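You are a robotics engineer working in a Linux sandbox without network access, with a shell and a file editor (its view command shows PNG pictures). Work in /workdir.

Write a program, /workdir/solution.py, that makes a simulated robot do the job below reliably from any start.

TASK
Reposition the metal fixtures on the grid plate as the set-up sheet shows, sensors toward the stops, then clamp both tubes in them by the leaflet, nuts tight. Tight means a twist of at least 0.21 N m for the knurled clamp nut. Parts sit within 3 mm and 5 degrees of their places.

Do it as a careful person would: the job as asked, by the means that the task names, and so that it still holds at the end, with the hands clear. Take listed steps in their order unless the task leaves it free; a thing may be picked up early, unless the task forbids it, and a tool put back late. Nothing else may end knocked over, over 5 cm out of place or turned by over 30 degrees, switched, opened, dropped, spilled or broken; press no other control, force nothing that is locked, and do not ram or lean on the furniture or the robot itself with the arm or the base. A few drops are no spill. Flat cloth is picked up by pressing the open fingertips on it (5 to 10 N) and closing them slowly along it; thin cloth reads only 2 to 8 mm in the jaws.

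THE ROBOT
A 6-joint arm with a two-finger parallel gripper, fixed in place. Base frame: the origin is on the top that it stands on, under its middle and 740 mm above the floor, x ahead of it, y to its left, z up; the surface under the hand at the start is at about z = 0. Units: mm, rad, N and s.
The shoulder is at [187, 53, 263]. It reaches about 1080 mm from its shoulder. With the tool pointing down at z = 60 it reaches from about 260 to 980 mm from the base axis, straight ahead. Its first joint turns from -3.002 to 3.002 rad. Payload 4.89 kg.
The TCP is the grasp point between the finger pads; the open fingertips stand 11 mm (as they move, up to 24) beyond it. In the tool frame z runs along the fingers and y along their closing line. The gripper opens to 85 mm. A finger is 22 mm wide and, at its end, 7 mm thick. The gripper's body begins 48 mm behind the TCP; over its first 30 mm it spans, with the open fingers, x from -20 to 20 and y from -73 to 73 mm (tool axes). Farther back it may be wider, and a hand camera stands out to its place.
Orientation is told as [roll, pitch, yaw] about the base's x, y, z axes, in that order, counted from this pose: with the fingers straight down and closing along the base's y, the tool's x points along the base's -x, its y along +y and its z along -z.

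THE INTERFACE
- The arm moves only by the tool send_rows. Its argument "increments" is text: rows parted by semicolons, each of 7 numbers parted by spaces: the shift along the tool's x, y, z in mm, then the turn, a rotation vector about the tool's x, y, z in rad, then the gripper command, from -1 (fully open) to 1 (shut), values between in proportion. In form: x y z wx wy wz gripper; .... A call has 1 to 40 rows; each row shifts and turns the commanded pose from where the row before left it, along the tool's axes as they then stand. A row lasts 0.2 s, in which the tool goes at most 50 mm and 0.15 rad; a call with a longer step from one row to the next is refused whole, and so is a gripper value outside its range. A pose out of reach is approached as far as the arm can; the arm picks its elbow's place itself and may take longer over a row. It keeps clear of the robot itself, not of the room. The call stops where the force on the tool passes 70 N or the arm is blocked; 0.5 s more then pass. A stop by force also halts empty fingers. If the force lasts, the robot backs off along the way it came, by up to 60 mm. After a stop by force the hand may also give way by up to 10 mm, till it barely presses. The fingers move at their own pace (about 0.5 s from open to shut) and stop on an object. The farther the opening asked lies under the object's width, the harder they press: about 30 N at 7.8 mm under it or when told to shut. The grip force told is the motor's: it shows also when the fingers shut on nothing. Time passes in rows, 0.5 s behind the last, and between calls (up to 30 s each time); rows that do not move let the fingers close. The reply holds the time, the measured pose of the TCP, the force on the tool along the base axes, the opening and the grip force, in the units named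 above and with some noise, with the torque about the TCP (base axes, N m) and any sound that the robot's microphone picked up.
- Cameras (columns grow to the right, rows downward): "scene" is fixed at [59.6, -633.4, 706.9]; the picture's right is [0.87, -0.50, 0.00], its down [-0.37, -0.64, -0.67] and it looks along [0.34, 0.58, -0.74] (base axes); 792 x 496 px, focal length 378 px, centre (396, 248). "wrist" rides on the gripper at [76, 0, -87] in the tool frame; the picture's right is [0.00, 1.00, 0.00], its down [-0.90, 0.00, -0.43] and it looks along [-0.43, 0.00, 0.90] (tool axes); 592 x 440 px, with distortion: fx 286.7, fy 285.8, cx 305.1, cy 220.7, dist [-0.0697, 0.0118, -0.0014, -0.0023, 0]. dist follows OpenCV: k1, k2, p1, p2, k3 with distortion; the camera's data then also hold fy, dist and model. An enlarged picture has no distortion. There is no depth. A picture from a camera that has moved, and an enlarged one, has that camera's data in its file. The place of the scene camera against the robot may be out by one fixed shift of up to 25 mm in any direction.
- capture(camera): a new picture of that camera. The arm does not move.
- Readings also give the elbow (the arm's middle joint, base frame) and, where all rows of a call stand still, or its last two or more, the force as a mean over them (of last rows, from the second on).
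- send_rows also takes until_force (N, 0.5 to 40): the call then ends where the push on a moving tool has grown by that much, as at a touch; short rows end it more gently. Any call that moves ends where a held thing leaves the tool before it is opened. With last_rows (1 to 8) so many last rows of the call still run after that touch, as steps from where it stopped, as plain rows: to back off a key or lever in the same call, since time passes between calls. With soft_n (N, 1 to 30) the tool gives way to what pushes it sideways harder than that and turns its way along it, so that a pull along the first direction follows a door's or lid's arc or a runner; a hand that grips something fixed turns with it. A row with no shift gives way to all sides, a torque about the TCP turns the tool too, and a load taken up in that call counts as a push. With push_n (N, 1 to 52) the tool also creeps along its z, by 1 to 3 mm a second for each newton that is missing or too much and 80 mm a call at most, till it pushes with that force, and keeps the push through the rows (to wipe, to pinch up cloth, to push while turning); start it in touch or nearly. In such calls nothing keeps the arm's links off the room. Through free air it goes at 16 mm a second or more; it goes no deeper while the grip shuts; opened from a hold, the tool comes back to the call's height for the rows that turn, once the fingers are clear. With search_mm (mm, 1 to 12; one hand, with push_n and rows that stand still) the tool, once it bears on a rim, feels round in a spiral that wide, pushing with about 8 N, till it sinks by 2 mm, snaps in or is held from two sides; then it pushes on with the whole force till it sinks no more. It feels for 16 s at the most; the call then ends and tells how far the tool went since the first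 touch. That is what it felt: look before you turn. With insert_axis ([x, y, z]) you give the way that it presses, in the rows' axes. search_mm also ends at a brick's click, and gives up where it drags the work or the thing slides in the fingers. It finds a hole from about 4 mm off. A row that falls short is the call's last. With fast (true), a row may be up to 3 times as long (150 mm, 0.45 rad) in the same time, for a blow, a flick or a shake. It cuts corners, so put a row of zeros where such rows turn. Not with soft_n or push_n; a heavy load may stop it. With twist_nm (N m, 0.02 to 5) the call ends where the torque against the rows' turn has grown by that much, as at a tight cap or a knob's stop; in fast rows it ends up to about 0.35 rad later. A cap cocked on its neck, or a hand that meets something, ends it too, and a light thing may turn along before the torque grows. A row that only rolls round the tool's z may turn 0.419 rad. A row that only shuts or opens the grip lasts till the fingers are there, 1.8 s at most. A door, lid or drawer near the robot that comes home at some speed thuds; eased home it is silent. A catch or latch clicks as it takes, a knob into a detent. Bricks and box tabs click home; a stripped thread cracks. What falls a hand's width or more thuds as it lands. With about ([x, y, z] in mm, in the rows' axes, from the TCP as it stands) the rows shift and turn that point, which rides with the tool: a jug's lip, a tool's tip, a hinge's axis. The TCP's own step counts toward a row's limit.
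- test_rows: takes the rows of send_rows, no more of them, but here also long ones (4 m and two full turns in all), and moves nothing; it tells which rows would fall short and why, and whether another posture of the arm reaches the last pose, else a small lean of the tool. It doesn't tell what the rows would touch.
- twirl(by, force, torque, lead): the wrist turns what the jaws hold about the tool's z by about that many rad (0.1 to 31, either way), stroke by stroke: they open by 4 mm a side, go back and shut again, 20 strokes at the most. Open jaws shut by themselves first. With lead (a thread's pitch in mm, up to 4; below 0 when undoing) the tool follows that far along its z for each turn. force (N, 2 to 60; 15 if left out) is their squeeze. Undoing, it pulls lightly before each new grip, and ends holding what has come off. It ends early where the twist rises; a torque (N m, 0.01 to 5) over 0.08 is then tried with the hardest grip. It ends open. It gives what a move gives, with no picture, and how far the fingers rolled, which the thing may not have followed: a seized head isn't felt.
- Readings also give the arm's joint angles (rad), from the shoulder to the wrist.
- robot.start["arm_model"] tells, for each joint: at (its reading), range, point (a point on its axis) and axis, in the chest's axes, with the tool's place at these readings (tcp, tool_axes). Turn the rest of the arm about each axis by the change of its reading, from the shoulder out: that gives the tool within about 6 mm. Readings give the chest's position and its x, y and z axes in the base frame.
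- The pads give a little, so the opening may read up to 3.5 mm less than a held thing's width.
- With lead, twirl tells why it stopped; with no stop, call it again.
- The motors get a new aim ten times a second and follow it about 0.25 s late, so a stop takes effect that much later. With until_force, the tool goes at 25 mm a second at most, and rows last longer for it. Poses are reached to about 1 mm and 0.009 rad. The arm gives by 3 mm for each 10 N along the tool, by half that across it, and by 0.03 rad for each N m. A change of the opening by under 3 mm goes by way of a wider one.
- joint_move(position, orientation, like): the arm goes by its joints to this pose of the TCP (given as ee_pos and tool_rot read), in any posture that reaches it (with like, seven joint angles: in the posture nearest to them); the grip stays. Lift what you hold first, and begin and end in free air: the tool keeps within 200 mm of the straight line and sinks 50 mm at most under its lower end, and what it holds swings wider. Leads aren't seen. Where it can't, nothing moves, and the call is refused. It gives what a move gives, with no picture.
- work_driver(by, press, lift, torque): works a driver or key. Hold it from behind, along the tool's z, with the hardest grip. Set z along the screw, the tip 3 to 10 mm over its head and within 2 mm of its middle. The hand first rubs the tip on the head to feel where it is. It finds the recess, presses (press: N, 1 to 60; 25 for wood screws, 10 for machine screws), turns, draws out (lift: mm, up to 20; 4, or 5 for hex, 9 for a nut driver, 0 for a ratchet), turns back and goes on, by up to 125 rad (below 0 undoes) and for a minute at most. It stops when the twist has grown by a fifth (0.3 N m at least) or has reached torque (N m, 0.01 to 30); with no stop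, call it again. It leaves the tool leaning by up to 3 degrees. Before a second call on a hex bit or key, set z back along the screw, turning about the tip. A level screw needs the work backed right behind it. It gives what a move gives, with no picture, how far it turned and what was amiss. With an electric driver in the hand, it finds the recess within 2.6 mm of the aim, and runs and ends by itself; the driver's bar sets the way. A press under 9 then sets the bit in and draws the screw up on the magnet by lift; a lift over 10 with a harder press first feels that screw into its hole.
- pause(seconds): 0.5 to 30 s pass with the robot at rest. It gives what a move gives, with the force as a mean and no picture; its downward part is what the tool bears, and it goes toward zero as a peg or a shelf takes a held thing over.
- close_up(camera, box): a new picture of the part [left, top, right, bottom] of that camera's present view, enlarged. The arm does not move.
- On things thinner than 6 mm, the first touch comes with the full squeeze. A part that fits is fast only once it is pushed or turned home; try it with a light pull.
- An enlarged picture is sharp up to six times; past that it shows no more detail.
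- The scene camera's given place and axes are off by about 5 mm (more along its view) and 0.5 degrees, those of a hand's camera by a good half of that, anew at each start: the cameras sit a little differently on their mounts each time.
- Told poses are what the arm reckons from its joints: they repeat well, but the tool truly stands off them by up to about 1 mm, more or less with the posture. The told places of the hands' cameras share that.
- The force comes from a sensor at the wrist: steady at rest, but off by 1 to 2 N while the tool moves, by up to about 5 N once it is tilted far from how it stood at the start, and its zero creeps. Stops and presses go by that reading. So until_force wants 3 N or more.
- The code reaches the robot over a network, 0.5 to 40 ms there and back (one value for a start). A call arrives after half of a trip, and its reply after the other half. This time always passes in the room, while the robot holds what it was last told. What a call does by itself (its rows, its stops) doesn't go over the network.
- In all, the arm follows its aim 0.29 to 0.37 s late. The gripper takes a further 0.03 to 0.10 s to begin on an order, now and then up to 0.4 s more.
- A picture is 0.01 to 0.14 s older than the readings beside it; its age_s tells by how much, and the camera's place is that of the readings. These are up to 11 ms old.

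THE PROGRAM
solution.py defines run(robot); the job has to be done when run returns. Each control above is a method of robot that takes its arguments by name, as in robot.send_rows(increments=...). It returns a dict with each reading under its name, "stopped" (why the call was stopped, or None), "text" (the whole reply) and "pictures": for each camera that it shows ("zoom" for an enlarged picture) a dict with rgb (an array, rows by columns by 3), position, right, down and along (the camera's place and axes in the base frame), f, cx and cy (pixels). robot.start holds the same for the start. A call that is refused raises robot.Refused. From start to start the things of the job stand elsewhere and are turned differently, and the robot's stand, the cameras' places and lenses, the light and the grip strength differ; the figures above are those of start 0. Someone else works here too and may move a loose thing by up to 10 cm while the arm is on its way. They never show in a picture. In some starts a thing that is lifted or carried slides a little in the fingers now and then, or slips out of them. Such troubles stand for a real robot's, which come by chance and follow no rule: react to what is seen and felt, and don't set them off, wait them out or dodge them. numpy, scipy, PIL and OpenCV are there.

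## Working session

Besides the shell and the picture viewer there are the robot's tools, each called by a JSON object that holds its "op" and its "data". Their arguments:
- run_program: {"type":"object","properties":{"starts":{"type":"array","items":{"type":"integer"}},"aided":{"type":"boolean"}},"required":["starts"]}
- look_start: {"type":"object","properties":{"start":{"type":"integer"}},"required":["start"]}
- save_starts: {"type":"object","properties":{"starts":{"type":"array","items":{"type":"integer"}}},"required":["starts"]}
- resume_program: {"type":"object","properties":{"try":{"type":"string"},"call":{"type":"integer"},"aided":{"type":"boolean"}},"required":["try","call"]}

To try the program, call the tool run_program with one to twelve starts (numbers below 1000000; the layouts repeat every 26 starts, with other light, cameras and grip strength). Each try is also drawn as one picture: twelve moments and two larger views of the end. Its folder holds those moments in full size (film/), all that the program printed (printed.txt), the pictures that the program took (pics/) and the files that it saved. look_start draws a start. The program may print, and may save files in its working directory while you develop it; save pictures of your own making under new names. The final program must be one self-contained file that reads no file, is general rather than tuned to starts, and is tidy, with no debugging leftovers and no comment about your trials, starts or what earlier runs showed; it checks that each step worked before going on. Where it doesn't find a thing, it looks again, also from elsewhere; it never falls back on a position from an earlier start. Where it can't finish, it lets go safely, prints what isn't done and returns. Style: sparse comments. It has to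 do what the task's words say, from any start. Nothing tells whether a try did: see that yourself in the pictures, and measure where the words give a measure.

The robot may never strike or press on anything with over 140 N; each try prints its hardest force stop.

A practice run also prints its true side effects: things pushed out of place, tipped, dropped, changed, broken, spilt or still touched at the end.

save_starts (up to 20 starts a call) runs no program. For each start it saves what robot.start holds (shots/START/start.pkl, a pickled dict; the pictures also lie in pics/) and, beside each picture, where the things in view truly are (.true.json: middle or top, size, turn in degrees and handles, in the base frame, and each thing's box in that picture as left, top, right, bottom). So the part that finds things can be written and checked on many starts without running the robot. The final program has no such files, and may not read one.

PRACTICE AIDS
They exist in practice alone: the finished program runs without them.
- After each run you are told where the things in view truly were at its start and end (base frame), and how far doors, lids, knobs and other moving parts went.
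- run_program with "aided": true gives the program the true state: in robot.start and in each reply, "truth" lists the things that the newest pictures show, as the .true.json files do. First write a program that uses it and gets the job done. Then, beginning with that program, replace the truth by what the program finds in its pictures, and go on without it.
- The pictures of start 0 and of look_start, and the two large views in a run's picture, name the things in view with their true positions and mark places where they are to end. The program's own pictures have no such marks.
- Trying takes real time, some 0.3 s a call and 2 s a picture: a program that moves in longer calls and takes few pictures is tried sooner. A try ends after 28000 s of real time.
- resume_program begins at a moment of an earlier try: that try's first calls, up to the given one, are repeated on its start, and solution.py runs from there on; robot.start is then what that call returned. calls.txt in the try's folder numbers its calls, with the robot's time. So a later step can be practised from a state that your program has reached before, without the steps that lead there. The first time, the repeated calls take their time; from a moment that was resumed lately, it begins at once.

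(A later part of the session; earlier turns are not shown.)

```bash
cd /workdir && cat src/a_base.py src/a_dev.py src/b0_shapes.py
```

```text
"""Sets up the tube fixture: vees, stops, sensors, tubes, straps, washers, nuts.

Lengths are in mm. Poses are 4x4 matrices in the robot's base frame unless named otherwise.
The plate frame has x along the letters, y along the row numbers and z = 0 on the bench.
"""
import itertools

import cv2
import numpy as np
from scipy import ndimage
from scipy.optimize import least_squares
from scipy.spatial import ConvexHull, cKDTree
from scipy.spatial.transform import Rotation

PITCH = 40.0
PLATE_TOP = 18.0
PLATE_HALF = (225.0, 125.0)
HOLES = np.array([[(i - 5) * PITCH, (j - 2.5) * PITCH, PLATE_TOP] for i in range(11) for j in range(6)])
STUDS = np.array([[-PITCH, 0.0], [PITCH, 0.0]])
X, Y, Z = np.eye(3)


class Failed(Exception):
    pass


# ---------------------------------------------------------------- geometry

def turn(vector):
    return cv2.Rodrigues(np.asarray(vector, float))[0]


def turn_of(matrix):
    return Rotation.from_matrix(matrix[:3, :3]).as_rotvec()


def pose(position=(0, 0, 0), axes=None):
    T = np.eye(4)
    T[:3, 3] = position
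    if axes is not None:
        T[:3, :3] = axes
    return T


def inverse(T):
    return pose(-T[:3, :3].T @ T[:3, 3], T[:3, :3].T)


def apply(T, points):
    return np.asarray(points, float) @ T[:3, :3].T + T[:3, 3]


def shifted(T, by):
    return pose(T[:3, 3] + by, T[:3, :3])


def nudged(T, step):
    return pose(T[:3, 3] + step[:3], turn(step[3:]) @ T[:3, :3])


def norm(v):
    return np.linalg.norm(v, axis=-1)


def unit(v):
    v = np.asarray(v, float)
    return v / np.maximum(norm(v), 1e-9)[..., None]


def wrap(angle):
    return (angle + np.pi) % (2 * np.pi) - np.pi


def circle(radius, count):
    a = np.arange(count) * 2 * np.pi / count
    return radius * np.c_[np.cos(a), np.sin(a), np.zeros(count)]


def pointing_down(yaw=0.0, lean=0.0):
    return turn(Z * yaw) @ np.diag([-1.0, 1.0, -1.0]) @ turn(Y * lean)


# ---------------------------------------------------------------- pictures

class View:
    def __init__(self, picture, mount_error=None):
        self.rgb = np.ascontiguousarray(picture["rgb"], dtype=np.uint8)
        self.size = np.array(self.rgb.shape[1::-1])
        u, _, vt = np.linalg.svd(np.array([picture[k] for k in ("right", "down", "along")], float).T)
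        self.told = pose(picture["position"], u @ vt)
        self.f = np.array([picture["f"], picture.get("fy", picture["f"])], float)
        self.centre = np.array([picture["cx"], picture["cy"]], float) - 0.5
        self.dist = np.array(picture.get("dist", np.zeros(5)), float)
        self.correct(mount_error)

    def correct(self, mount_error):
        self.pose = self.told if mount_error is None else self.told @ mount_error
        self.eye = self.pose[:3, 3]

    def project(self, points, camera=None):
        camera = self.pose if camera is None else camera
        q = (np.asarray(points, float) - camera[:3, 3]) @ camera[:3, :3]
        depth = np.maximum(q[..., 2], 1.0)
        x, y = q[..., 0] / depth, q[..., 1] / depth
        if self.dist.any():
            k1, k2, p1, p2, k3 = self.dist
            x, y = np.clip(x, -3, 3), np.clip(y, -3, 3)
            r2 = x * x + y * y
            k = 1 + r2 * (k1 + r2 * (k2 + r2 * k3))
            x, y = (x * k + 2 * p1 * x * y + p2 * (r2 + 2 * x * x),
                    y * k + p1 * (r2 + 2 * y * y) + 2 * p2 * x * y)
        return np.stack([x, y], -1) * self.f + self.centre

    def rays(self, pixels):
        K = np.array([[self.f[0], 0, self.centre[0]], [0, self.f[1], self.centre[1]], [0, 0, 1]])
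        xy = cv2.undistortPoints(np.asarray(pixels, float).reshape(-1, 1, 2), K, self.dist)[:, 0]
        return unit(np.c_[xy, np.ones(len(xy))] @ self.pose[:3, :3].T)

    def on_level(self, pixels, z):
        rays = self.rays(pixels)
        return self.eye + rays * ((z - self.eye[2]) / np.minimum(rays[:, 2], -1e-3))[:, None]

    def inside(self, pixels, margin=2):
        return np.all((pixels >= margin) & (pixels <= self.size - 1 - margin), axis=-1)

    def scale(self, point):
        """Pixels per mm at a point."""
        return self.f[0] / max((point - self.eye) @ self.pose[:3, 2], 20.0)


def sample(image, pixels):
    pixels = np.asarray(pixels, np.float32)
    flat = pixels.reshape(-1, 2)
    padded = np.resize(flat, (len(flat) // 512 + 1, 512, 2))
    values = cv2.remap(image, padded, None, cv2.INTER_LINEAR, borderMode=cv2.BORDER_REPLICATE)
    return values.reshape((-1,) + image.shape[2:])[:len(flat)].reshape(pixels.shape[:-1] + image.shape[2:])


import time  # DEV
np.set_printoptions(precision=2, suppress=True, linewidth=200)  # DEV
LOG = []  # DEV
def trace(*a):  # DEV
    if not LOG: LOG.extend([open("log.txt", "w"), time.time()])  # DEV
    print("%5.0f" % (time.time() - LOG[1]), *[round(float(v), 2) if isinstance(v, float) else v for v in a], file=LOG[0], flush=True)  # DEV
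def extra(r):  # DEV
    return [l for l in r["text"].split("\n") if l.split(":")[0] not in ("ee_pos", "tool_rot", "contact_force", "width", "joint angles", "elbow", "chest position", "chest axes", "joints allow a turn about the tool's z of") and not l.startswith("stopped")]  # DEV
VIEWS = []  # DEV
def keep(view):  # DEV
    import pickle  # DEV
    d = dict(view.__dict__); d["rgb"] = cv2.imencode(".jpg", d["rgb"], [1, 97, cv2.IMWRITE_JPEG_SAMPLING_FACTOR, 0x111111])[1]  # DEV
    pickle.dump(d, open("views.pkl", "ab")); trace("VIEW", len(VIEWS)); view.n = len(VIEWS); VIEWS.append(0)  # DEV
DEBUG = False  # DEV
# ---------------------------------------------------------------- boxes, for clearance and sight lines

def box(x, y, z):
    """One box as an array of 1 x 3 x 5: three axes, the middle and the half sizes."""
    spans = np.array([(-s, s) if np.isscalar(s) else sorted(s) for s in (x, y, z)], float)
    return np.c_[np.eye(3), spans.mean(1), np.diff(spans)[:, 0] / 2][None]


def join(*groups):
    return np.concatenate((np.zeros((0, 3, 5)),) + groups)


def placed(T, boxes):
    out = boxes.copy()
    out[:, :, :4] = T[:3, :3] @ boxes[:, :, :4]
    out[:, :, 3] += T[:3, 3]
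    return out


def octagon(radius, z):
    return join(*[placed(pose(axes=turn(Z * k * np.pi / 4)), box(radius, 0.41 * radius, z)) for k in range(4)])


def bar(start, end, radius):
    along = unit(end - start)
    side = unit(np.cross(along, Z if abs(along[2]) < 0.9 else X))
    return placed(pose(start, np.c_[side, np.cross(along, side), along]),
                  box(radius, radius, (-radius, norm(end - start) + radius)))


def clearance(first, second, cap=30.0):
    """The least gap between two groups of boxes, by separating axes."""
    offset = first[:, None, :, 3] - second[None, :, :, 3]
    local = np.abs(np.einsum("abk,bkj->abj", offset, second[:, :, :3]))
    near = norm(np.maximum(local - second[:, :, 4], 0)) - norm(first[:, :, 4])[:, None] < cap
    i, j = np.nonzero(near)
    if not len(i):
        return cap
    a, b = first[i, :, :3].transpose(0, 2, 1), second[j, :, :3].transpose(0, 2, 1)
    crossed = np.cross(a[:, :, None], b[:, None]).reshape(-1, 9, 3)
    axes = np.concatenate([a, b, unit(crossed + 1e-6 * a[:, :1])], 1)
    gap = (np.abs(axes @ offset[i, j, :, None]) - np.abs(axes @ first[i, :, :3]) @ first[i, :, 4:]
           - np.abs(axes @ second[j, :, :3]) @ second[j, :, 4:])
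    return min(cap, gap.max(1).min())


def hidden(points, eye, boxes):
    if not len(boxes) or not len(points):
        return np.zeros(len(points), bool)
    middle = points.mean(0)
    sight = unit(eye - middle)
    offset = boxes[:, :, 3] - middle
    aside = norm(offset - np.clip(offset @ sight, 0, norm(eye - middle))[:, None] * sight)
    boxes = boxes[aside < norm(boxes[:, :, 4]) + norm(points - middle).max()]
    start = (points - boxes[:, None, :, 3]) @ boxes[:, :, :3]
    way = (eye - points) @ boxes[:, :, :3] + 1e-9
    half = boxes[:, None, :, 4] * np.sign(way)
    enter, leave = ((-half - start) / way).max(2), ((half - start) / way).min(2)
    return (np.maximum(enter, 0) < np.minimum(leave, 1)).any(0)


def fingertip(width):
    """How far the fingertips stand beyond the TCP."""
    return 24.0 + 57.15 * (np.sqrt(1 - (width / 114.3 - 0.103) ** 2) - 0.9947)


def finger_boxes(width):
    tip, inner = fingertip(width), width / 2
    return join(*[box(half, (s * inner, s * (inner + thick)), z) for s in (-1, 1) for half, thick, z in (
        (11, 7.5, (tip - 6, tip)), (11, 14, (tip - 42, tip - 6)), (17, 32, (-48, tip - 42)))])


PALM = join(box(20, 60, (-48, -35)), box(21, 74, (-98, -48)), octagon(41, (-200, -88)),
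            box((40, 102), 17, (-126, -80)), box((-56, -30), 20, (-126, -80)))
ROBOT_FOOT = join(box((-122, 153), (-220, 136), (0, 102)), placed(pose((60, 0, 0)), octagon(85, (100, 340))),
                  placed(pose((-88, -167, 0)), octagon(27, (100, 1400))))
BENCH = box(3000, 3000, (-200, 0))


# ---------------------------------------------------------------- the parts

def block(x, y, z):
    b = box(x, y, z)[0]
    return b[:, 3] + b[:, 4] * np.array(list(itertools.product((-1, 1), repeat=3)))


def prism(half_x, outline):
    return np.array([[s * half_x, y, z] for s in (-1, 1) for y, z in outline], float)


def lathe(*profile):
    return np.vstack([circle(radius, 32) + Z * z for radius, z in profile])


class Shape:
    """A union of convex solids, with points along its edges for fitting it to pictures."""

    def __init__(self, solids, boxes, rests, trim=(), rims=(), rounding=0.0, spacing=3.0, symmetry=()):
        self.solids, self.boxes, self.rounding = solids, boxes, rounding
        self.symmetry = [pose()] + [pose(axes=turn(axis * np.pi)) for axis in symmetry]
        hulls = [ConvexHull(s) for s in list(solids) + list(trim)]
        self.planes = [np.unique(h.equations.round(5), axis=0) for h in hulls]
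        self.corners = np.vstack([h.points for h in hulls])
        body = np.vstack(solids)
        self.middle = (body.min(0) + body.max(0)) / 2
        self.radius = norm(self.corners - self.middle).max()
        self.rests = [self.resting(pose(axes=turn(np.radians(r)))) for r in rests]
        rows = []
        for k, hull in enumerate(hulls):
            for face, neighbours in enumerate(hull.neighbors):
                for other in neighbours[neighbours > face]:
                    n1, n2 = hull.equations[[face, other], :3]
                    if n1 @ n2 > 0.9999:
                        continue
                    a, b = hull.points[np.intersect1d(hull.simplices[face], hull.simplices[other])]
                    count = max(1, round(norm(b - a) / spacing))
                    rows += [np.r_[a + (b - a) * (i + 0.5) / count, unit(b - a), n1, n2, norm(b - a) / count, k]
                             for i in range(count)]
        rows = np.array(rows)
        for k, planes in enumerate(self.planes):
            rows = rows[(rows[:, 13] == k) | ((rows[:, :3] @ planes[:, :3].T + planes[:, 3]).max(1) > 0.05)]
        for radius, z, side in rims:
            rows = np.vstack([rows] + [np.r_[p + Z * z, unit(np.cross(Z, p)), Z * side, Z * side, radius * 0.4, -1]
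                                       for p in circle(radius, 16)])
        self.points, self.along, self.normal1, self.normal2 = np.split(rows[:, :12], 4, axis=1)
        self.length, self.owner = rows[:, 12], rows[:, 13].astype(int)
        self.sharp = ((self.normal1 * self.normal2).sum(1) < 0.8) | (self.owner < 0)

    def lowest(self, T):
        return apply(T, self.corners)[:, 2].min()

    def resting(self, T, level=0.0):
        return shifted(T, Z * (level - self.lowest(T)))

    def visible(self, T, eye):
        """Indices of the edge points that an eye sees, and which of them lie on an outline."""
        way = apply(inverse(T), eye) - self.points
        front1, front2 = (way * self.normal1).sum(1) > 0, (way * self.normal2).sum(1) > 0
        outline = front1 ^ front2
        index = np.flatnonzero(outline | (front1 & front2 & self.sharp))
        for k, planes in enumerate(self.planes if len(self.planes) > 1 else ()):
            rate = way[index] @ planes[:, :3].T + 1e-9
            cross = -(self.points[index] @ planes[:, :3].T + planes[:, 3] + 0.1) / rate
            enter, leave = np.where(rate < 0, cross, 0).max(1), np.where(rate > 0, cross, 1).min(1)
            index = index[(enter >= leave) | (self.owner[index] == k)]
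        return index, outline[index]


PIN = 13.0
TUBE_LEVEL = PLATE_TOP + 37.7
STUD_TOP = 109.0
ALONG_X = pose(axes=turn(Y * np.pi / 2))
CARD_LEAN = pose(axes=turn(X * np.radians(-30)))


def make_shapes():
    pins = [lathe((2.3, -PIN), (3.8, 1.5 - PIN), (3.8, 0)) + Y * y for y in (-20, 20)]
    pin_boxes = join(box(3.5, (-23.5, -16.5), (-PIN, 0)), box(3.5, (16.5, 23.5), (-PIN, 0)))
    post = [block(10, 26, (0, 12)), block(10, 15, (12, 62))]
    post_boxes = join(box(10, 26, (0, 12)), box(10, 15, (12, 62)))
    barrel = pose((0, 0, 37.7)) @ ALONG_X
    probe = [apply(barrel, lathe((6, 10), (6, 26))), apply(barrel, lathe((6, -16), (6, -10)))]
    cradle = [block((x - 23, x + 23), (y - 6, y + 6), (4, 28)) for x in (-25.5, 25.5) for y in (-60, 60)]
    return {
        "vee": Shape([block(10, 26, (0, 21))] + [prism(10, [(s, 21), (16 * s, 36), (26 * s, 36), (26 * s, 21)])
                                                 for s in (-1, 1)],
                     join(box(10, 26, (0, 21)), box(10, (-26, -14), (21, 36)), box(10, (14, 26), (21, 36)),
                          pin_boxes),
                     [(0, 0, 0), (0, 90, 0), (90, 0, 0), (180, 0, 0)], pins, rounding=0.3, symmetry=[Z]),
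        "stop": Shape(post, join(post_boxes, pin_boxes), [(0, 0, 0), (0, 90, 0), (102.4, 0, 0), (180, 0, 0)],
                      pins, rounding=1.2, symmetry=[Z]),
        "sensor": Shape(post, join(post_boxes, box((-16, 26), 6, (31.7, 43.7)), box((10, 14), 10, (29, 46.4)),
                                   pin_boxes),
                        [(0, 0, 0), (0, 63.6, 0), (0, -79.3, 0), (102.4, 0, 0), (-102.4, 0, 0), (180, 0, 0)],
                        pins + probe, rounding=1.2),
        "tube": Shape([apply(ALONG_X, lathe((12.5, -100), (12.5, 100)))], placed(ALONG_X, octagon(12.5, 100)),
                      [(0, 0, 0)], spacing=5.0, symmetry=[Z]),
        "strap": Shape([block(11, 62, (0, 12))] + [prism(11, [(54 * s, 0), (56 * s, -8), (62 * s, -8), (62 * s, 0)])
                                                   for s in (-1, 1)],
                       join(box(11, 62, (0, 12)), box(11, (-62, -54), (-8, 0)), box(11, (54, 62), (-8, 0))),
                       [(0, 0, 0), (0, 90, 0), (0, 180, 0)], rims=[(4.8, 12, 1), (4.8, 0, -1)], rounding=0.3,
                       symmetry=[Z]),
        "washer": Shape([lathe((12, -4), (12, 4))], octagon(12, 4), [(0, 0, 0), (90, 0, 0)],
                        rims=[(5.0, 4, 1), (5.0, -4, -1)], rounding=1.0, symmetry=[X]),
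        "nut": Shape([lathe((16, 7), (16, 20)), lathe((10, 0), (10, 7))], join(octagon(16, (7, 20)), box(9, 9, (0, 7))),
                     [(0, 0, 0), (180, 0, 0), (90, 0, 0)], rims=[(4.5, 20, 1), (4.5, 0, -1)], rounding=1.0),
        "rack": Shape([block(53, 85, (0, 4))], join(box(53, 85, (0, 4)), box(49, (-67, -53), (4, 30)),
                                                   box(49, (53, 67), (4, 30))),
                      [(0, 0, 0)], cradle, spacing=5.0, symmetry=[Z]),
        "card": Shape([apply(CARD_LEAN, block(214, (0, 0.5), (0, 303)))],
                      join(placed(CARD_LEAN, box(214, (0, 60), (0, 303))), box(200, (100, 180), (0, 170))),
                      [(0, 0, 0)], spacing=12.0),
    }


SHAPES = make_shapes()
COUNT = {"vee": 4, "stop": 2, "sensor": 2, "tube": 2, "strap": 2, "washer": 2, "nut": 2}
FIXTURES = ("vee", "stop", "sensor")
ROUND = {"tube": X, "washer": Z, "nut": Z}
PLATE_BOX = box(*PLATE_HALF, (0, PLATE_TOP))
TAB_BOXES = join(*[box((225 * s, 250 * s), (y - 14, y + 14), (0, 17)) for s in (-1, 1) for y in (-80, 80)])
STUD_BOXES = join(*[box((x - r, x + r), r, (PLATE_TOP, top)) for x, _ in STUDS
                    for r, top in ((4, STUD_TOP), (8, PLATE_TOP + 7))])


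class Thing:
    def __init__(self, kind, T):
        self.kind, self.shape, self.pose = kind, SHAPES[kind], T

    @property
    def middle(self):
        return apply(self.pose, self.shape.middle)

    @property
    def boxes(self):
        return placed(self.pose, self.shape.boxes)
```

```bash
cd /workdir && cat src/e_find.py src/e_world.py src/f_eyes.py
```

```text
# ---------------------------------------------------------------- finding things in pictures

CONTRAST = np.array([[1 / 3, 1 / 3, 1 / 3], [2.0, -2.0, 0.0], [0.0, -2.0, 2.0]], np.float32)


def ramp(value, low, high):
    return np.clip((value - low) / (high - low), 0, 1)


def plate_colour(views, plate):
    spots = apply(plate, HOLES[(HOLES[:, 0] < 200) & (HOLES[:, 1] < 100)] + (20, 20, 0))
    values = [sample(v.rgb, pixels)[v.inside(pixels)] for v in views for pixels in [v.project(spots)]]
    return np.median(np.vstack(values), 0).astype(np.float32)


def layers(view, kind, blur=0.7):
    """The picture relative to the plate's grey, and as a fourth layer how much it has the colour of a kind."""
    if getattr(view, "layer_kind", None) != kind:
        plain = (view.rgb.astype(np.float32) + 4) / (view.grey + 4)
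        logs = np.log(cv2.GaussianBlur(plain, (0, 0), 0.8))
        red, blue, light = logs[..., 0] - logs[..., 1], logs[..., 2] - logs[..., 1], logs[..., 1]
        glare = ramp(view.rgb.max(2).astype(np.float32), 235, 250)
        neutral = ramp(np.hypot(red, blue), 0.16, 0.06)
        if kind == "vee":
            around = np.maximum(cv2.blur(np.maximum(light, 0), (91, 91)), 0)
            match = neutral * ramp(light - around, -0.3, -0.6)
        elif kind == "stop":
            match = ramp(red, 0.1, 0.45) * ramp(blue, -0.2, -0.45)
        elif kind == "sensor":
            match = ramp(blue - red, 0.2, 0.7)
        elif kind == "nut":
            match = ramp(red + blue, 0.15, 0.55) * ramp(red, 0.1, 0.3)
        elif kind == "strap":
            match = np.maximum(ramp(0.4 * red - blue, 0.09, 0.2), glare) * ramp(red, 0.22, 0.12)
        elif kind == "card":
            match = ramp(light, 0.15, 0.4) * ramp(red, -0.14, -0.06)
        else:
            match = np.maximum(neutral, glare) * ramp(light, -0.8, -0.5)
        view.layer_kind, view.layer_cache = kind, {0: np.dstack([plain, match])}
    if blur not in view.layer_cache:
        view.layer_cache[blur] = cv2.GaussianBlur(view.layer_cache[0], (0, 0), blur)
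    return view.layer_cache[blur]


def edge_points(shape, T, eye, screens=None):
    """Visible edge points, the outward direction across each, its length and whether it bounds the colour."""
    index, outline = shape.visible(T, eye)
    local = shape.points[index]
    n1, n2 = shape.normal1[index], shape.normal2[index]
    across = unit(np.cross(shape.along[index], apply(inverse(T), eye) - local))
    across *= np.where((across * (n1 + n2)).sum(1) < 0, -1, 1)[:, None]
    coloured = outline & (shape.owner[index] < len(shape.solids))
    cut = np.maximum(np.abs((across * n1).sum(1)) + np.abs((across * n2).sum(1)) - 1, 0)
    points = apply(T, local - across * (shape.rounding * cut * coloured * shape.sharp[index])[:, None])
    weight = shape.length[index] * np.where(coloured | (shape.owner[index] < 0), 1.0, 0.4)
    keep = np.ones(len(points), bool) if screens is None else ~hidden(points + 2 * unit(eye - points), eye, screens)
    return points[keep], across[keep] @ T[:3, :3].T, weight[keep], coloured[keep]


def edge_offsets(view, kind, T, screens, span):
    """For the edges of a shape: how far from each the picture has its edge, and how clear that is."""
    points, across, weight, coloured = edge_points(SHAPES[kind], T, view.eye, join(screens, view.hand))
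    keep = view.inside(view.project(points), 4)
    points, across, weight, coloured = points[keep], across[keep], weight[keep], coloured[keep]
    if len(points) < 6:
        return None
    scale = view.scale(points.mean(0))
    step = max(span / 10, 0.4 / scale)
    shifts = np.arange(-13, 14) * step
    start = view.project(points)
    normal = view.project(points + across) - start
    tangent = normal[:, ::-1] * (1, -1)
    pixels = (start[:, None, None] + normal[:, None, None] * shifts[:, None, None]
              + tangent[:, None, None] * np.array([-1.0, 0.0, 1.0])[:, None])
    blur = 0.7 if step * scale < 1.2 else 1.5 if step * scale < 2.5 else 3.0
    profile = sample(layers(view, kind, blur), pixels).mean(2)
    change = profile[:, 4:] - profile[:, :-4]
    strength = norm(change[..., :3] @ CONTRAST.T) / (profile[..., :3].mean((1, 2))[:, None] + 0.15)
    strength = np.sqrt(strength + 0.01) - 0.1 - 0.8 * change[..., 3] * coloured[:, None]
    rated = strength[:, 1:-1] * np.exp(-0.5 * (shifts[3:-3] / max(span, 1.5 / scale)) ** 2)
    peak = (strength[:, 1:-1] >= strength[:, :-2]) & (strength[:, 1:-1] >= strength[:, 2:])
    best = np.where(peak, rated, -1).argmax(1) + 1
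    before, at, after = (strength[np.arange(len(best)), best + k] for k in (-1, 0, 1))
    offset = shifts[best + 2] + step * np.clip(0.5 * (after - before) / (2 * at - before - after + 1e-6), -1, 1)
    clear = ramp(at, 0.08, 0.3) * peak.any(1)
    inner = sample(layers(view, kind), start - normal * 2.5)[:, 3]
    return points, across, weight, offset, clear, np.where(coloured, inner, np.nan), np.full(len(points), scale)


def all_offsets(views, kind, T, screens, span):
    found = [f for f in (edge_offsets(v, kind, T, screens, span) for v in views) if f is not None]
    return [np.concatenate(column) for column in zip(*found)]


def refine(views, kind, T, screens, spans=(5.0, 3.5, 2.5, 1.5, 1.0), loose=(20, 20, 3, 0.1, 0.1, 0.5), frame=None):
    """Moves a pose onto the edges in the views. loose: how far it is expected off, in the frame's axes."""
    shape, first = SHAPES[kind], T
    axes = np.eye(3) if frame is None else frame[:3, :3]
    prior = np.kron(np.eye(2), axes.T) / np.array(loose)[:, None]
    for span in spans:
        found = all_offsets(views, kind, T, screens, span)
        if not found:
            break
        points, across, weight, offset, clear, _, scale = found
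        middle = apply(T, shape.middle)
        slope = np.c_[across, np.cross(points - middle, across)]
        moved = np.r_[middle - apply(first, shape.middle), turn_of(T @ inverse(first))]
        noise = 0.1 + 0.3 / scale
        step = np.zeros(6)
        for tolerance in (1.0, 0.5, 0.3, 0.3):
            w = clear * weight / 15 / noise ** 2 / (1 + ((offset - slope @ step) / (noise + 0.4 * tolerance * span)) ** 2)
            step = np.linalg.solve(slope.T @ (slope * w[:, None]) + prior.T @ prior,
                                   slope.T @ (w * offset) - prior.T @ prior @ moved)
        T = shifted(pose(axes=turn(step[3:])) @ shifted(T, -middle), middle + step[:3])
    return T


def agreement(views, kind, T, screens):
    """0 to 1: how well edges and colour bear a pose out; and the length of edge that this rests on."""
    found = all_offsets(views, kind, T, screens, 1.5)
    if not found or np.isnan(found[5]).all():
        return 0.0, 0.0
    _, _, weight, offset, clear, inner, scale = found
    edges = np.average(clear * np.exp(-0.5 * (offset / (0.5 + 0.5 / scale)) ** 2), weights=weight)
    return edges * ramp(np.nanmean(inner), 0.05, 0.6), weight.sum()


def level_grid(middle, half, step):
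    ticks = np.arange(-half, half + step / 2, step)
    return middle + np.stack([*np.meshgrid(ticks, ticks), np.zeros((len(ticks),) * 2)], -1)


def evidence(view, kind, middle, cells, cell):
    """Maps on a level through the middle: 16 directions of edge, then 16 of edge with the kind's colour inside."""
    grid = level_grid(middle, cells * cell, cell / 2)
    pixels = view.project(grid)
    patch = sample(layers(view, kind, 0.7 if view.scale(middle) * cell < 4 else 1.5), pixels)
    valid = cv2.erode(view.inside(pixels).astype(np.float32), np.ones((5, 5)))
    feature = np.log(patch[..., :3] + 0.05) @ CONTRAST.T
    gx, gy = (cv2.Sobel(feature, -1, *d, scale=0.25) for d in ((1, 0), (0, 1)))
    xx, yy, xy = (gx * gx).sum(2), (gy * gy).sum(2), (gx * gy).sum(2)
    amount = ramp(np.sqrt(xx + yy), 0.04, 0.25) * valid / (xx + yy + 1e-6)
    colour = cv2.GaussianBlur(patch[..., 3], (0, 0), 2.0)
    cx, cy = (cv2.Sobel(colour, -1, *d, scale=0.7) * valid for d in ((1, 0), (0, 1)))
    plain, tinted = [], []
    for a in np.arange(16) * np.pi / 8:
        if len(plain) < 8:
            edge = np.maximum((np.cos(2 * a) * (xx - yy) + np.sin(2 * a) * 2 * xy - 0.5 * (xx + yy)) * 2 * amount, 0)
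            plain.append(cv2.GaussianBlur(cv2.dilate(edge.astype(np.float32), np.ones((3, 3))), (0, 0), 1.2)[::2, ::2])
        else:
            plain.append(plain[-8])
        tinted.append(0.5 * plain[-1] - 0.5 * (np.cos(a) * cx + np.sin(a) * cy)[::2, ::2])
    return np.array(plain + tinted, np.float32), valid[::2, ::2]


def guesses(views, kind, spot, levels, window, count):
    """The resting poses within a window about a spot that match the views best."""
    shape = SHAPES[kind]
    cell = 5.0 if kind == "card" else 2.0
    inner = int(window / cell)
    cells = inner + int(1.3 * shape.radius / cell) + 3
    found, maps = [], {}
    for number, rest in enumerate(shape.rests):
        upright = kind in ROUND and abs(rest[2, :3] @ ROUND[kind]) > 0.99
        twofold = any(abs((rest @ s @ inverse(rest))[2, 2] - 1) < 1e-3 for s in shape.symmetry[1:])
        yaws = [0.0] if upright else np.arange(0, np.pi * (1 if twofold else 2), 3.2 * cell / shape.radius)
        for level in levels:
            if level == PLATE_TOP and kind in FIXTURES and number == 0:
                level -= PIN
            middle = np.r_[spot[:2], level + apply(rest, shape.middle)[2]]
            plane = np.r_[spot[:2], 20 * round(middle[2] / 20)]
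            if plane[2] not in maps:
                maps[plane[2]] = [[np.lib.stride_tricks.sliding_window_view(m, (2 * inner + 1,) * 2, (-2, -1))
                                   for m in evidence(v, kind, plane, cells, cell)] for v in views]
            for yaw in yaws:
                axes = turn(Z * yaw) @ rest[:3, :3]
                T = pose(middle - axes @ shape.middle, axes)
                total, seen, full = 0.0, 0.0, 0.0
                for view, (windows, valid) in zip(views, maps[plane[2]]):
                    points, across, weight, coloured = edge_points(shape, T, view.eye)
                    pick = np.searchsorted(np.cumsum(weight), (np.arange(48) + 0.5) * weight.sum() / 48)
                    ray = points[pick] - view.eye
                    flat = view.eye + ray * ((plane[2] - view.eye[2]) / ray[:, 2:]) - plane
                    col, row = np.clip(np.round(flat[:, :2] / cell) + cells - inner, 0, 2 * (cells - inner)).astype(int).T
                    direction = np.round(np.arctan2(across[pick, 1], across[pick, 0]) * 8 / np.pi).astype(int) % 16
                    total = total + windows[direction + 16 * coloured[pick], row, col].sum(0)
                    seen = seen + 4 * valid[row[::4], col[::4]].sum(0)
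                    full += 48
                score = total / (0.85 * seen + 0.15 * full + 6)
                for _ in range(2):
                    row, col = np.unravel_index(score.argmax(), score.shape)
                    found.append((score[row, col], shifted(T, cell * np.array([col - inner, row - inner, 0]))))
                    score[max(row - 10, 0):row + 11, max(col - 10, 0):col + 11] = -1
    found.sort(key=lambda item: -item[0])
    best = []
    for score, T in found:
        if score < max(0.25, 0.65 * found[0][0]) or len(best) == count:
            break
        if all(distance(kind, T, other) > 3 * cell + 0.1 * shape.radius for _, other in best):
            best.append((score, T))
    return best


def distance(kind, first, second):
    """How far the ends of a thing lie apart in two poses, its symmetry taken into account."""
    shape = SHAPES[kind]
    marks = np.array([ROUND[kind], -ROUND[kind]]) if kind in ROUND else np.vstack([np.eye(3), -np.eye(3)])
    marks = shape.middle + marks * shape.radius
    return min(norm(apply(first @ s, marks) - apply(second, marks)).max() for s in shape.symmetry)


def showing(views, spot, count):
    """The views that show a spot best."""
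    def rating(view):
        pixel = view.project(spot)
        room = min(pixel.min(), (view.size - pixel).min()) / view.scale(spot)
        return -1 if hidden(spot[None], view.eye, view.hand)[0] else min(room + 20, 90) * min(view.scale(spot), 1.5)
    return sorted((v for v in views if rating(v) > 0), key=rating, reverse=True)[:count]


def colour_spots(views, kind, grid, allowed, step, window):
    """Middles of windows that together cover all places with the colour of a kind."""
    total, seen = np.zeros((2,) + allowed.shape, np.float32)
    for view in views:
        pixels = view.project(grid)
        valid = view.inside(pixels) & allowed
        valid[valid] = ~hidden(grid[valid], view.eye, view.hand)
        total += sample(layers(view, kind, 1.5), pixels)[..., 3] * valid
        seen += valid
    amount = cv2.GaussianBlur(total / np.maximum(seen, 1), (0, 0), 10 / step)
    spots = []
    while amount.max() > 0.15 and len(spots) < 60:
        spots.append(grid[np.unravel_index(amount.argmax(), amount.shape)])
        amount[np.abs(grid - spots[-1]).max(2) <= window - 5] = 0
    return spots


# ---------------------------------------------------------------- what is known about the bench

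class Bench:
    def __init__(self, plate):
        self.plate = plate
        self.fixed = []
        self.parts = []

    def boxes(self, *without):
        things = [t.boxes for t in self.fixed + self.parts if t not in without]
        return join(BENCH, ROBOT_FOOT, placed(self.plate, join(PLATE_BOX, TAB_BOXES, STUD_BOXES)), *things)

    def of_kind(self, kind):
        return [t for t in self.fixed + self.parts if t.kind == kind]

    def levels(self, kind, spot, window):
        x, y, _ = np.abs(apply(inverse(self.plate), spot))
        if kind in ("card", "rack"):
            return [0.0]
        levels = [0.0] if x > PLATE_HALF[0] - window or y > PLATE_HALF[1] - window else []
        if kind == "tube" or (x < PLATE_HALF[0] + window and y < PLATE_HALF[1] + window):
            levels.append(PLATE_TOP)
        return levels

    def search(self, views, kind, middle, half, count, without=()):
        """The likeliest poses of a kind in a square about the middle, as (agreement, pose)."""
        window, step = (120.0, 10.0) if kind == "card" else (50.0, 4.0)
        others = self.boxes(*without)
        grid = level_grid(np.r_[middle[:2], 30.0 if kind in FIXTURES else 12.0], half, step)
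        allowed = ~hidden(grid.reshape(-1, 3), middle + Z * 1e5, join(
            ROBOT_FOOT[:1], *[t.boxes for t in self.of_kind("card") if kind != "card"])).reshape(grid.shape[:2])
        rough = []
        for spot in colour_spots(views, kind, grid, allowed, step, window):
            chosen = showing(views, spot, 5 if kind == "card" else 3)
            if chosen:
                rough += guesses(chosen, kind, spot, self.levels(kind, spot, window), window, 5)
        rough = [(score, T) for score, T in rough if clearance(Thing(kind, T).boxes, others) > -15]
        found = []
        for s0, T in sorted(rough, key=lambda item: -item[0])[:8 + 6 * count]:
            chosen = showing(views, Thing(kind, T).middle * (1, 1, 0.3), 8 if kind == "card" else 4)
            loose = (20, 20, 0.1, 0.001, 0.001, 0.5) if kind in ("card", "rack") else (20, 20, 4, 0.15, 0.15, 0.5)
            T = refine(chosen, kind, T, others, loose=loose)
            score, length = agreement(chosen, kind, T, others)
            found.append((score * ramp(length / SHAPES[kind].radius, -6, 8), T))
            if DEBUG: print(kind, round(s0, 2), round(score, 2), round(found[-1][0], 2), round(length), Thing(kind, T).middle, T[2, :3])  # DEV
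        best = []
        for score, T in sorted(found, key=lambda item: -item[0]):
            if len(best) < count and self.has_room(kind, T, join(others, *[Thing(kind, b).boxes for _, b in best])):
                best.append((score, T))
        return best

    @staticmethod
    def has_room(kind, T, others):
        boxes = Thing(kind, T).boxes
        return clearance(boxes[:-2] if kind in FIXTURES else boxes, others) > {"tube": -14, "card": -40}.get(kind, -3.5)


# ---------------------------------------------------------------- the hand camera

FREE_SIGHT = unit([0.0, -0.31, 1.0])
UNSEEN = box(3000, 3000, (0, 262))


class Eyes:
    def __init__(self, robot, arm):
        self.robot, self.arm = robot, arm
        self.lens = View(robot.start["pictures"]["wrist"])
        self.mount = inverse(arm.tool) @ self.lens.told
        self.mount_error = pose()

    def camera(self, tool):
        return tool @ self.mount @ self.mount_error

    def take(self, target=None, radius=None):
        """The whole picture, or an enlarged one of a ball about the target."""
        if target is None:
            picture = self.robot.capture(camera="wrist")["pictures"]["wrist"]
        else:
            ball = target + radius * np.vstack([np.eye(3), -np.eye(3)]) @ self.camera(self.arm.tool)[:3, :3].T
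            pixels = self.lens.project(ball, self.camera(self.arm.tool))
            half = self.lens.size / 2 * np.clip((np.ptp(pixels, axis=0) / self.lens.size).max(), 1 / 6, 0.98)
            middle = np.clip((pixels.min(0) + pixels.max(0)) / 2, half, self.lens.size - half)
            window = [round(float(v), 1) for v in (*(middle - half), *(middle + half))]
            picture = self.robot.close_up(camera="wrist", box=window)["pictures"]["zoom"]
        view = View(picture, self.mount_error)
        view.tool = self.arm.tool
        view.hand = placed(view.tool, join(finger_boxes(self.arm.width), PALM[:2]))
        keep(view)  # DEV
        return view

    def stations(self, target, distance, toward, obstacles, roll=None, apart=(), screens=None):
        """Tool poses that show the target beside the fingers, the best first."""
        reach = self.arm.reach
        now = reach.solve(self.arm.tool)[0]
        sight = self.mount[:3, :3] @ FREE_SIGHT
        directions = [unit(toward), Z] + [unit(Z + side) for t in (0.25, 0.55, 0.95) for side in circle(t, 12)]
        found = []
        for direction in directions:
            eye = target + direction * distance
            cost = 4 * norm(direction - unit(toward))
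            cost += sum(12 * max(0.0, 0.6 - norm(direction - unit(other - target))) for other in apart)
            if screens is not None:
                cost += 10 * hidden(screens[0], eye, screens[1]).mean()
            for yaw in np.arange(12) * np.pi / 6:
                axes = pointing_down(yaw)
                pivot = np.cross(axes @ sight, -direction)
                axes = turn(unit(pivot) * np.arcsin(norm(pivot))) @ axes
                T = pose(eye - axes @ self.mount[:3, 3], axes)
                q = reach.joints(T)
                if q is not None:
                    twist = 0.35 * abs(q[5] - now[5]) if roll is None else 2 * abs(q[5] - roll)
                    found.append((cost + twist + 1.5 * norm(axes[:, 2] + Z), T))
        found.sort(key=lambda item: item[0])
        return (T for _, T in found if self.arm.gap(T, obstacles) > 18)
```

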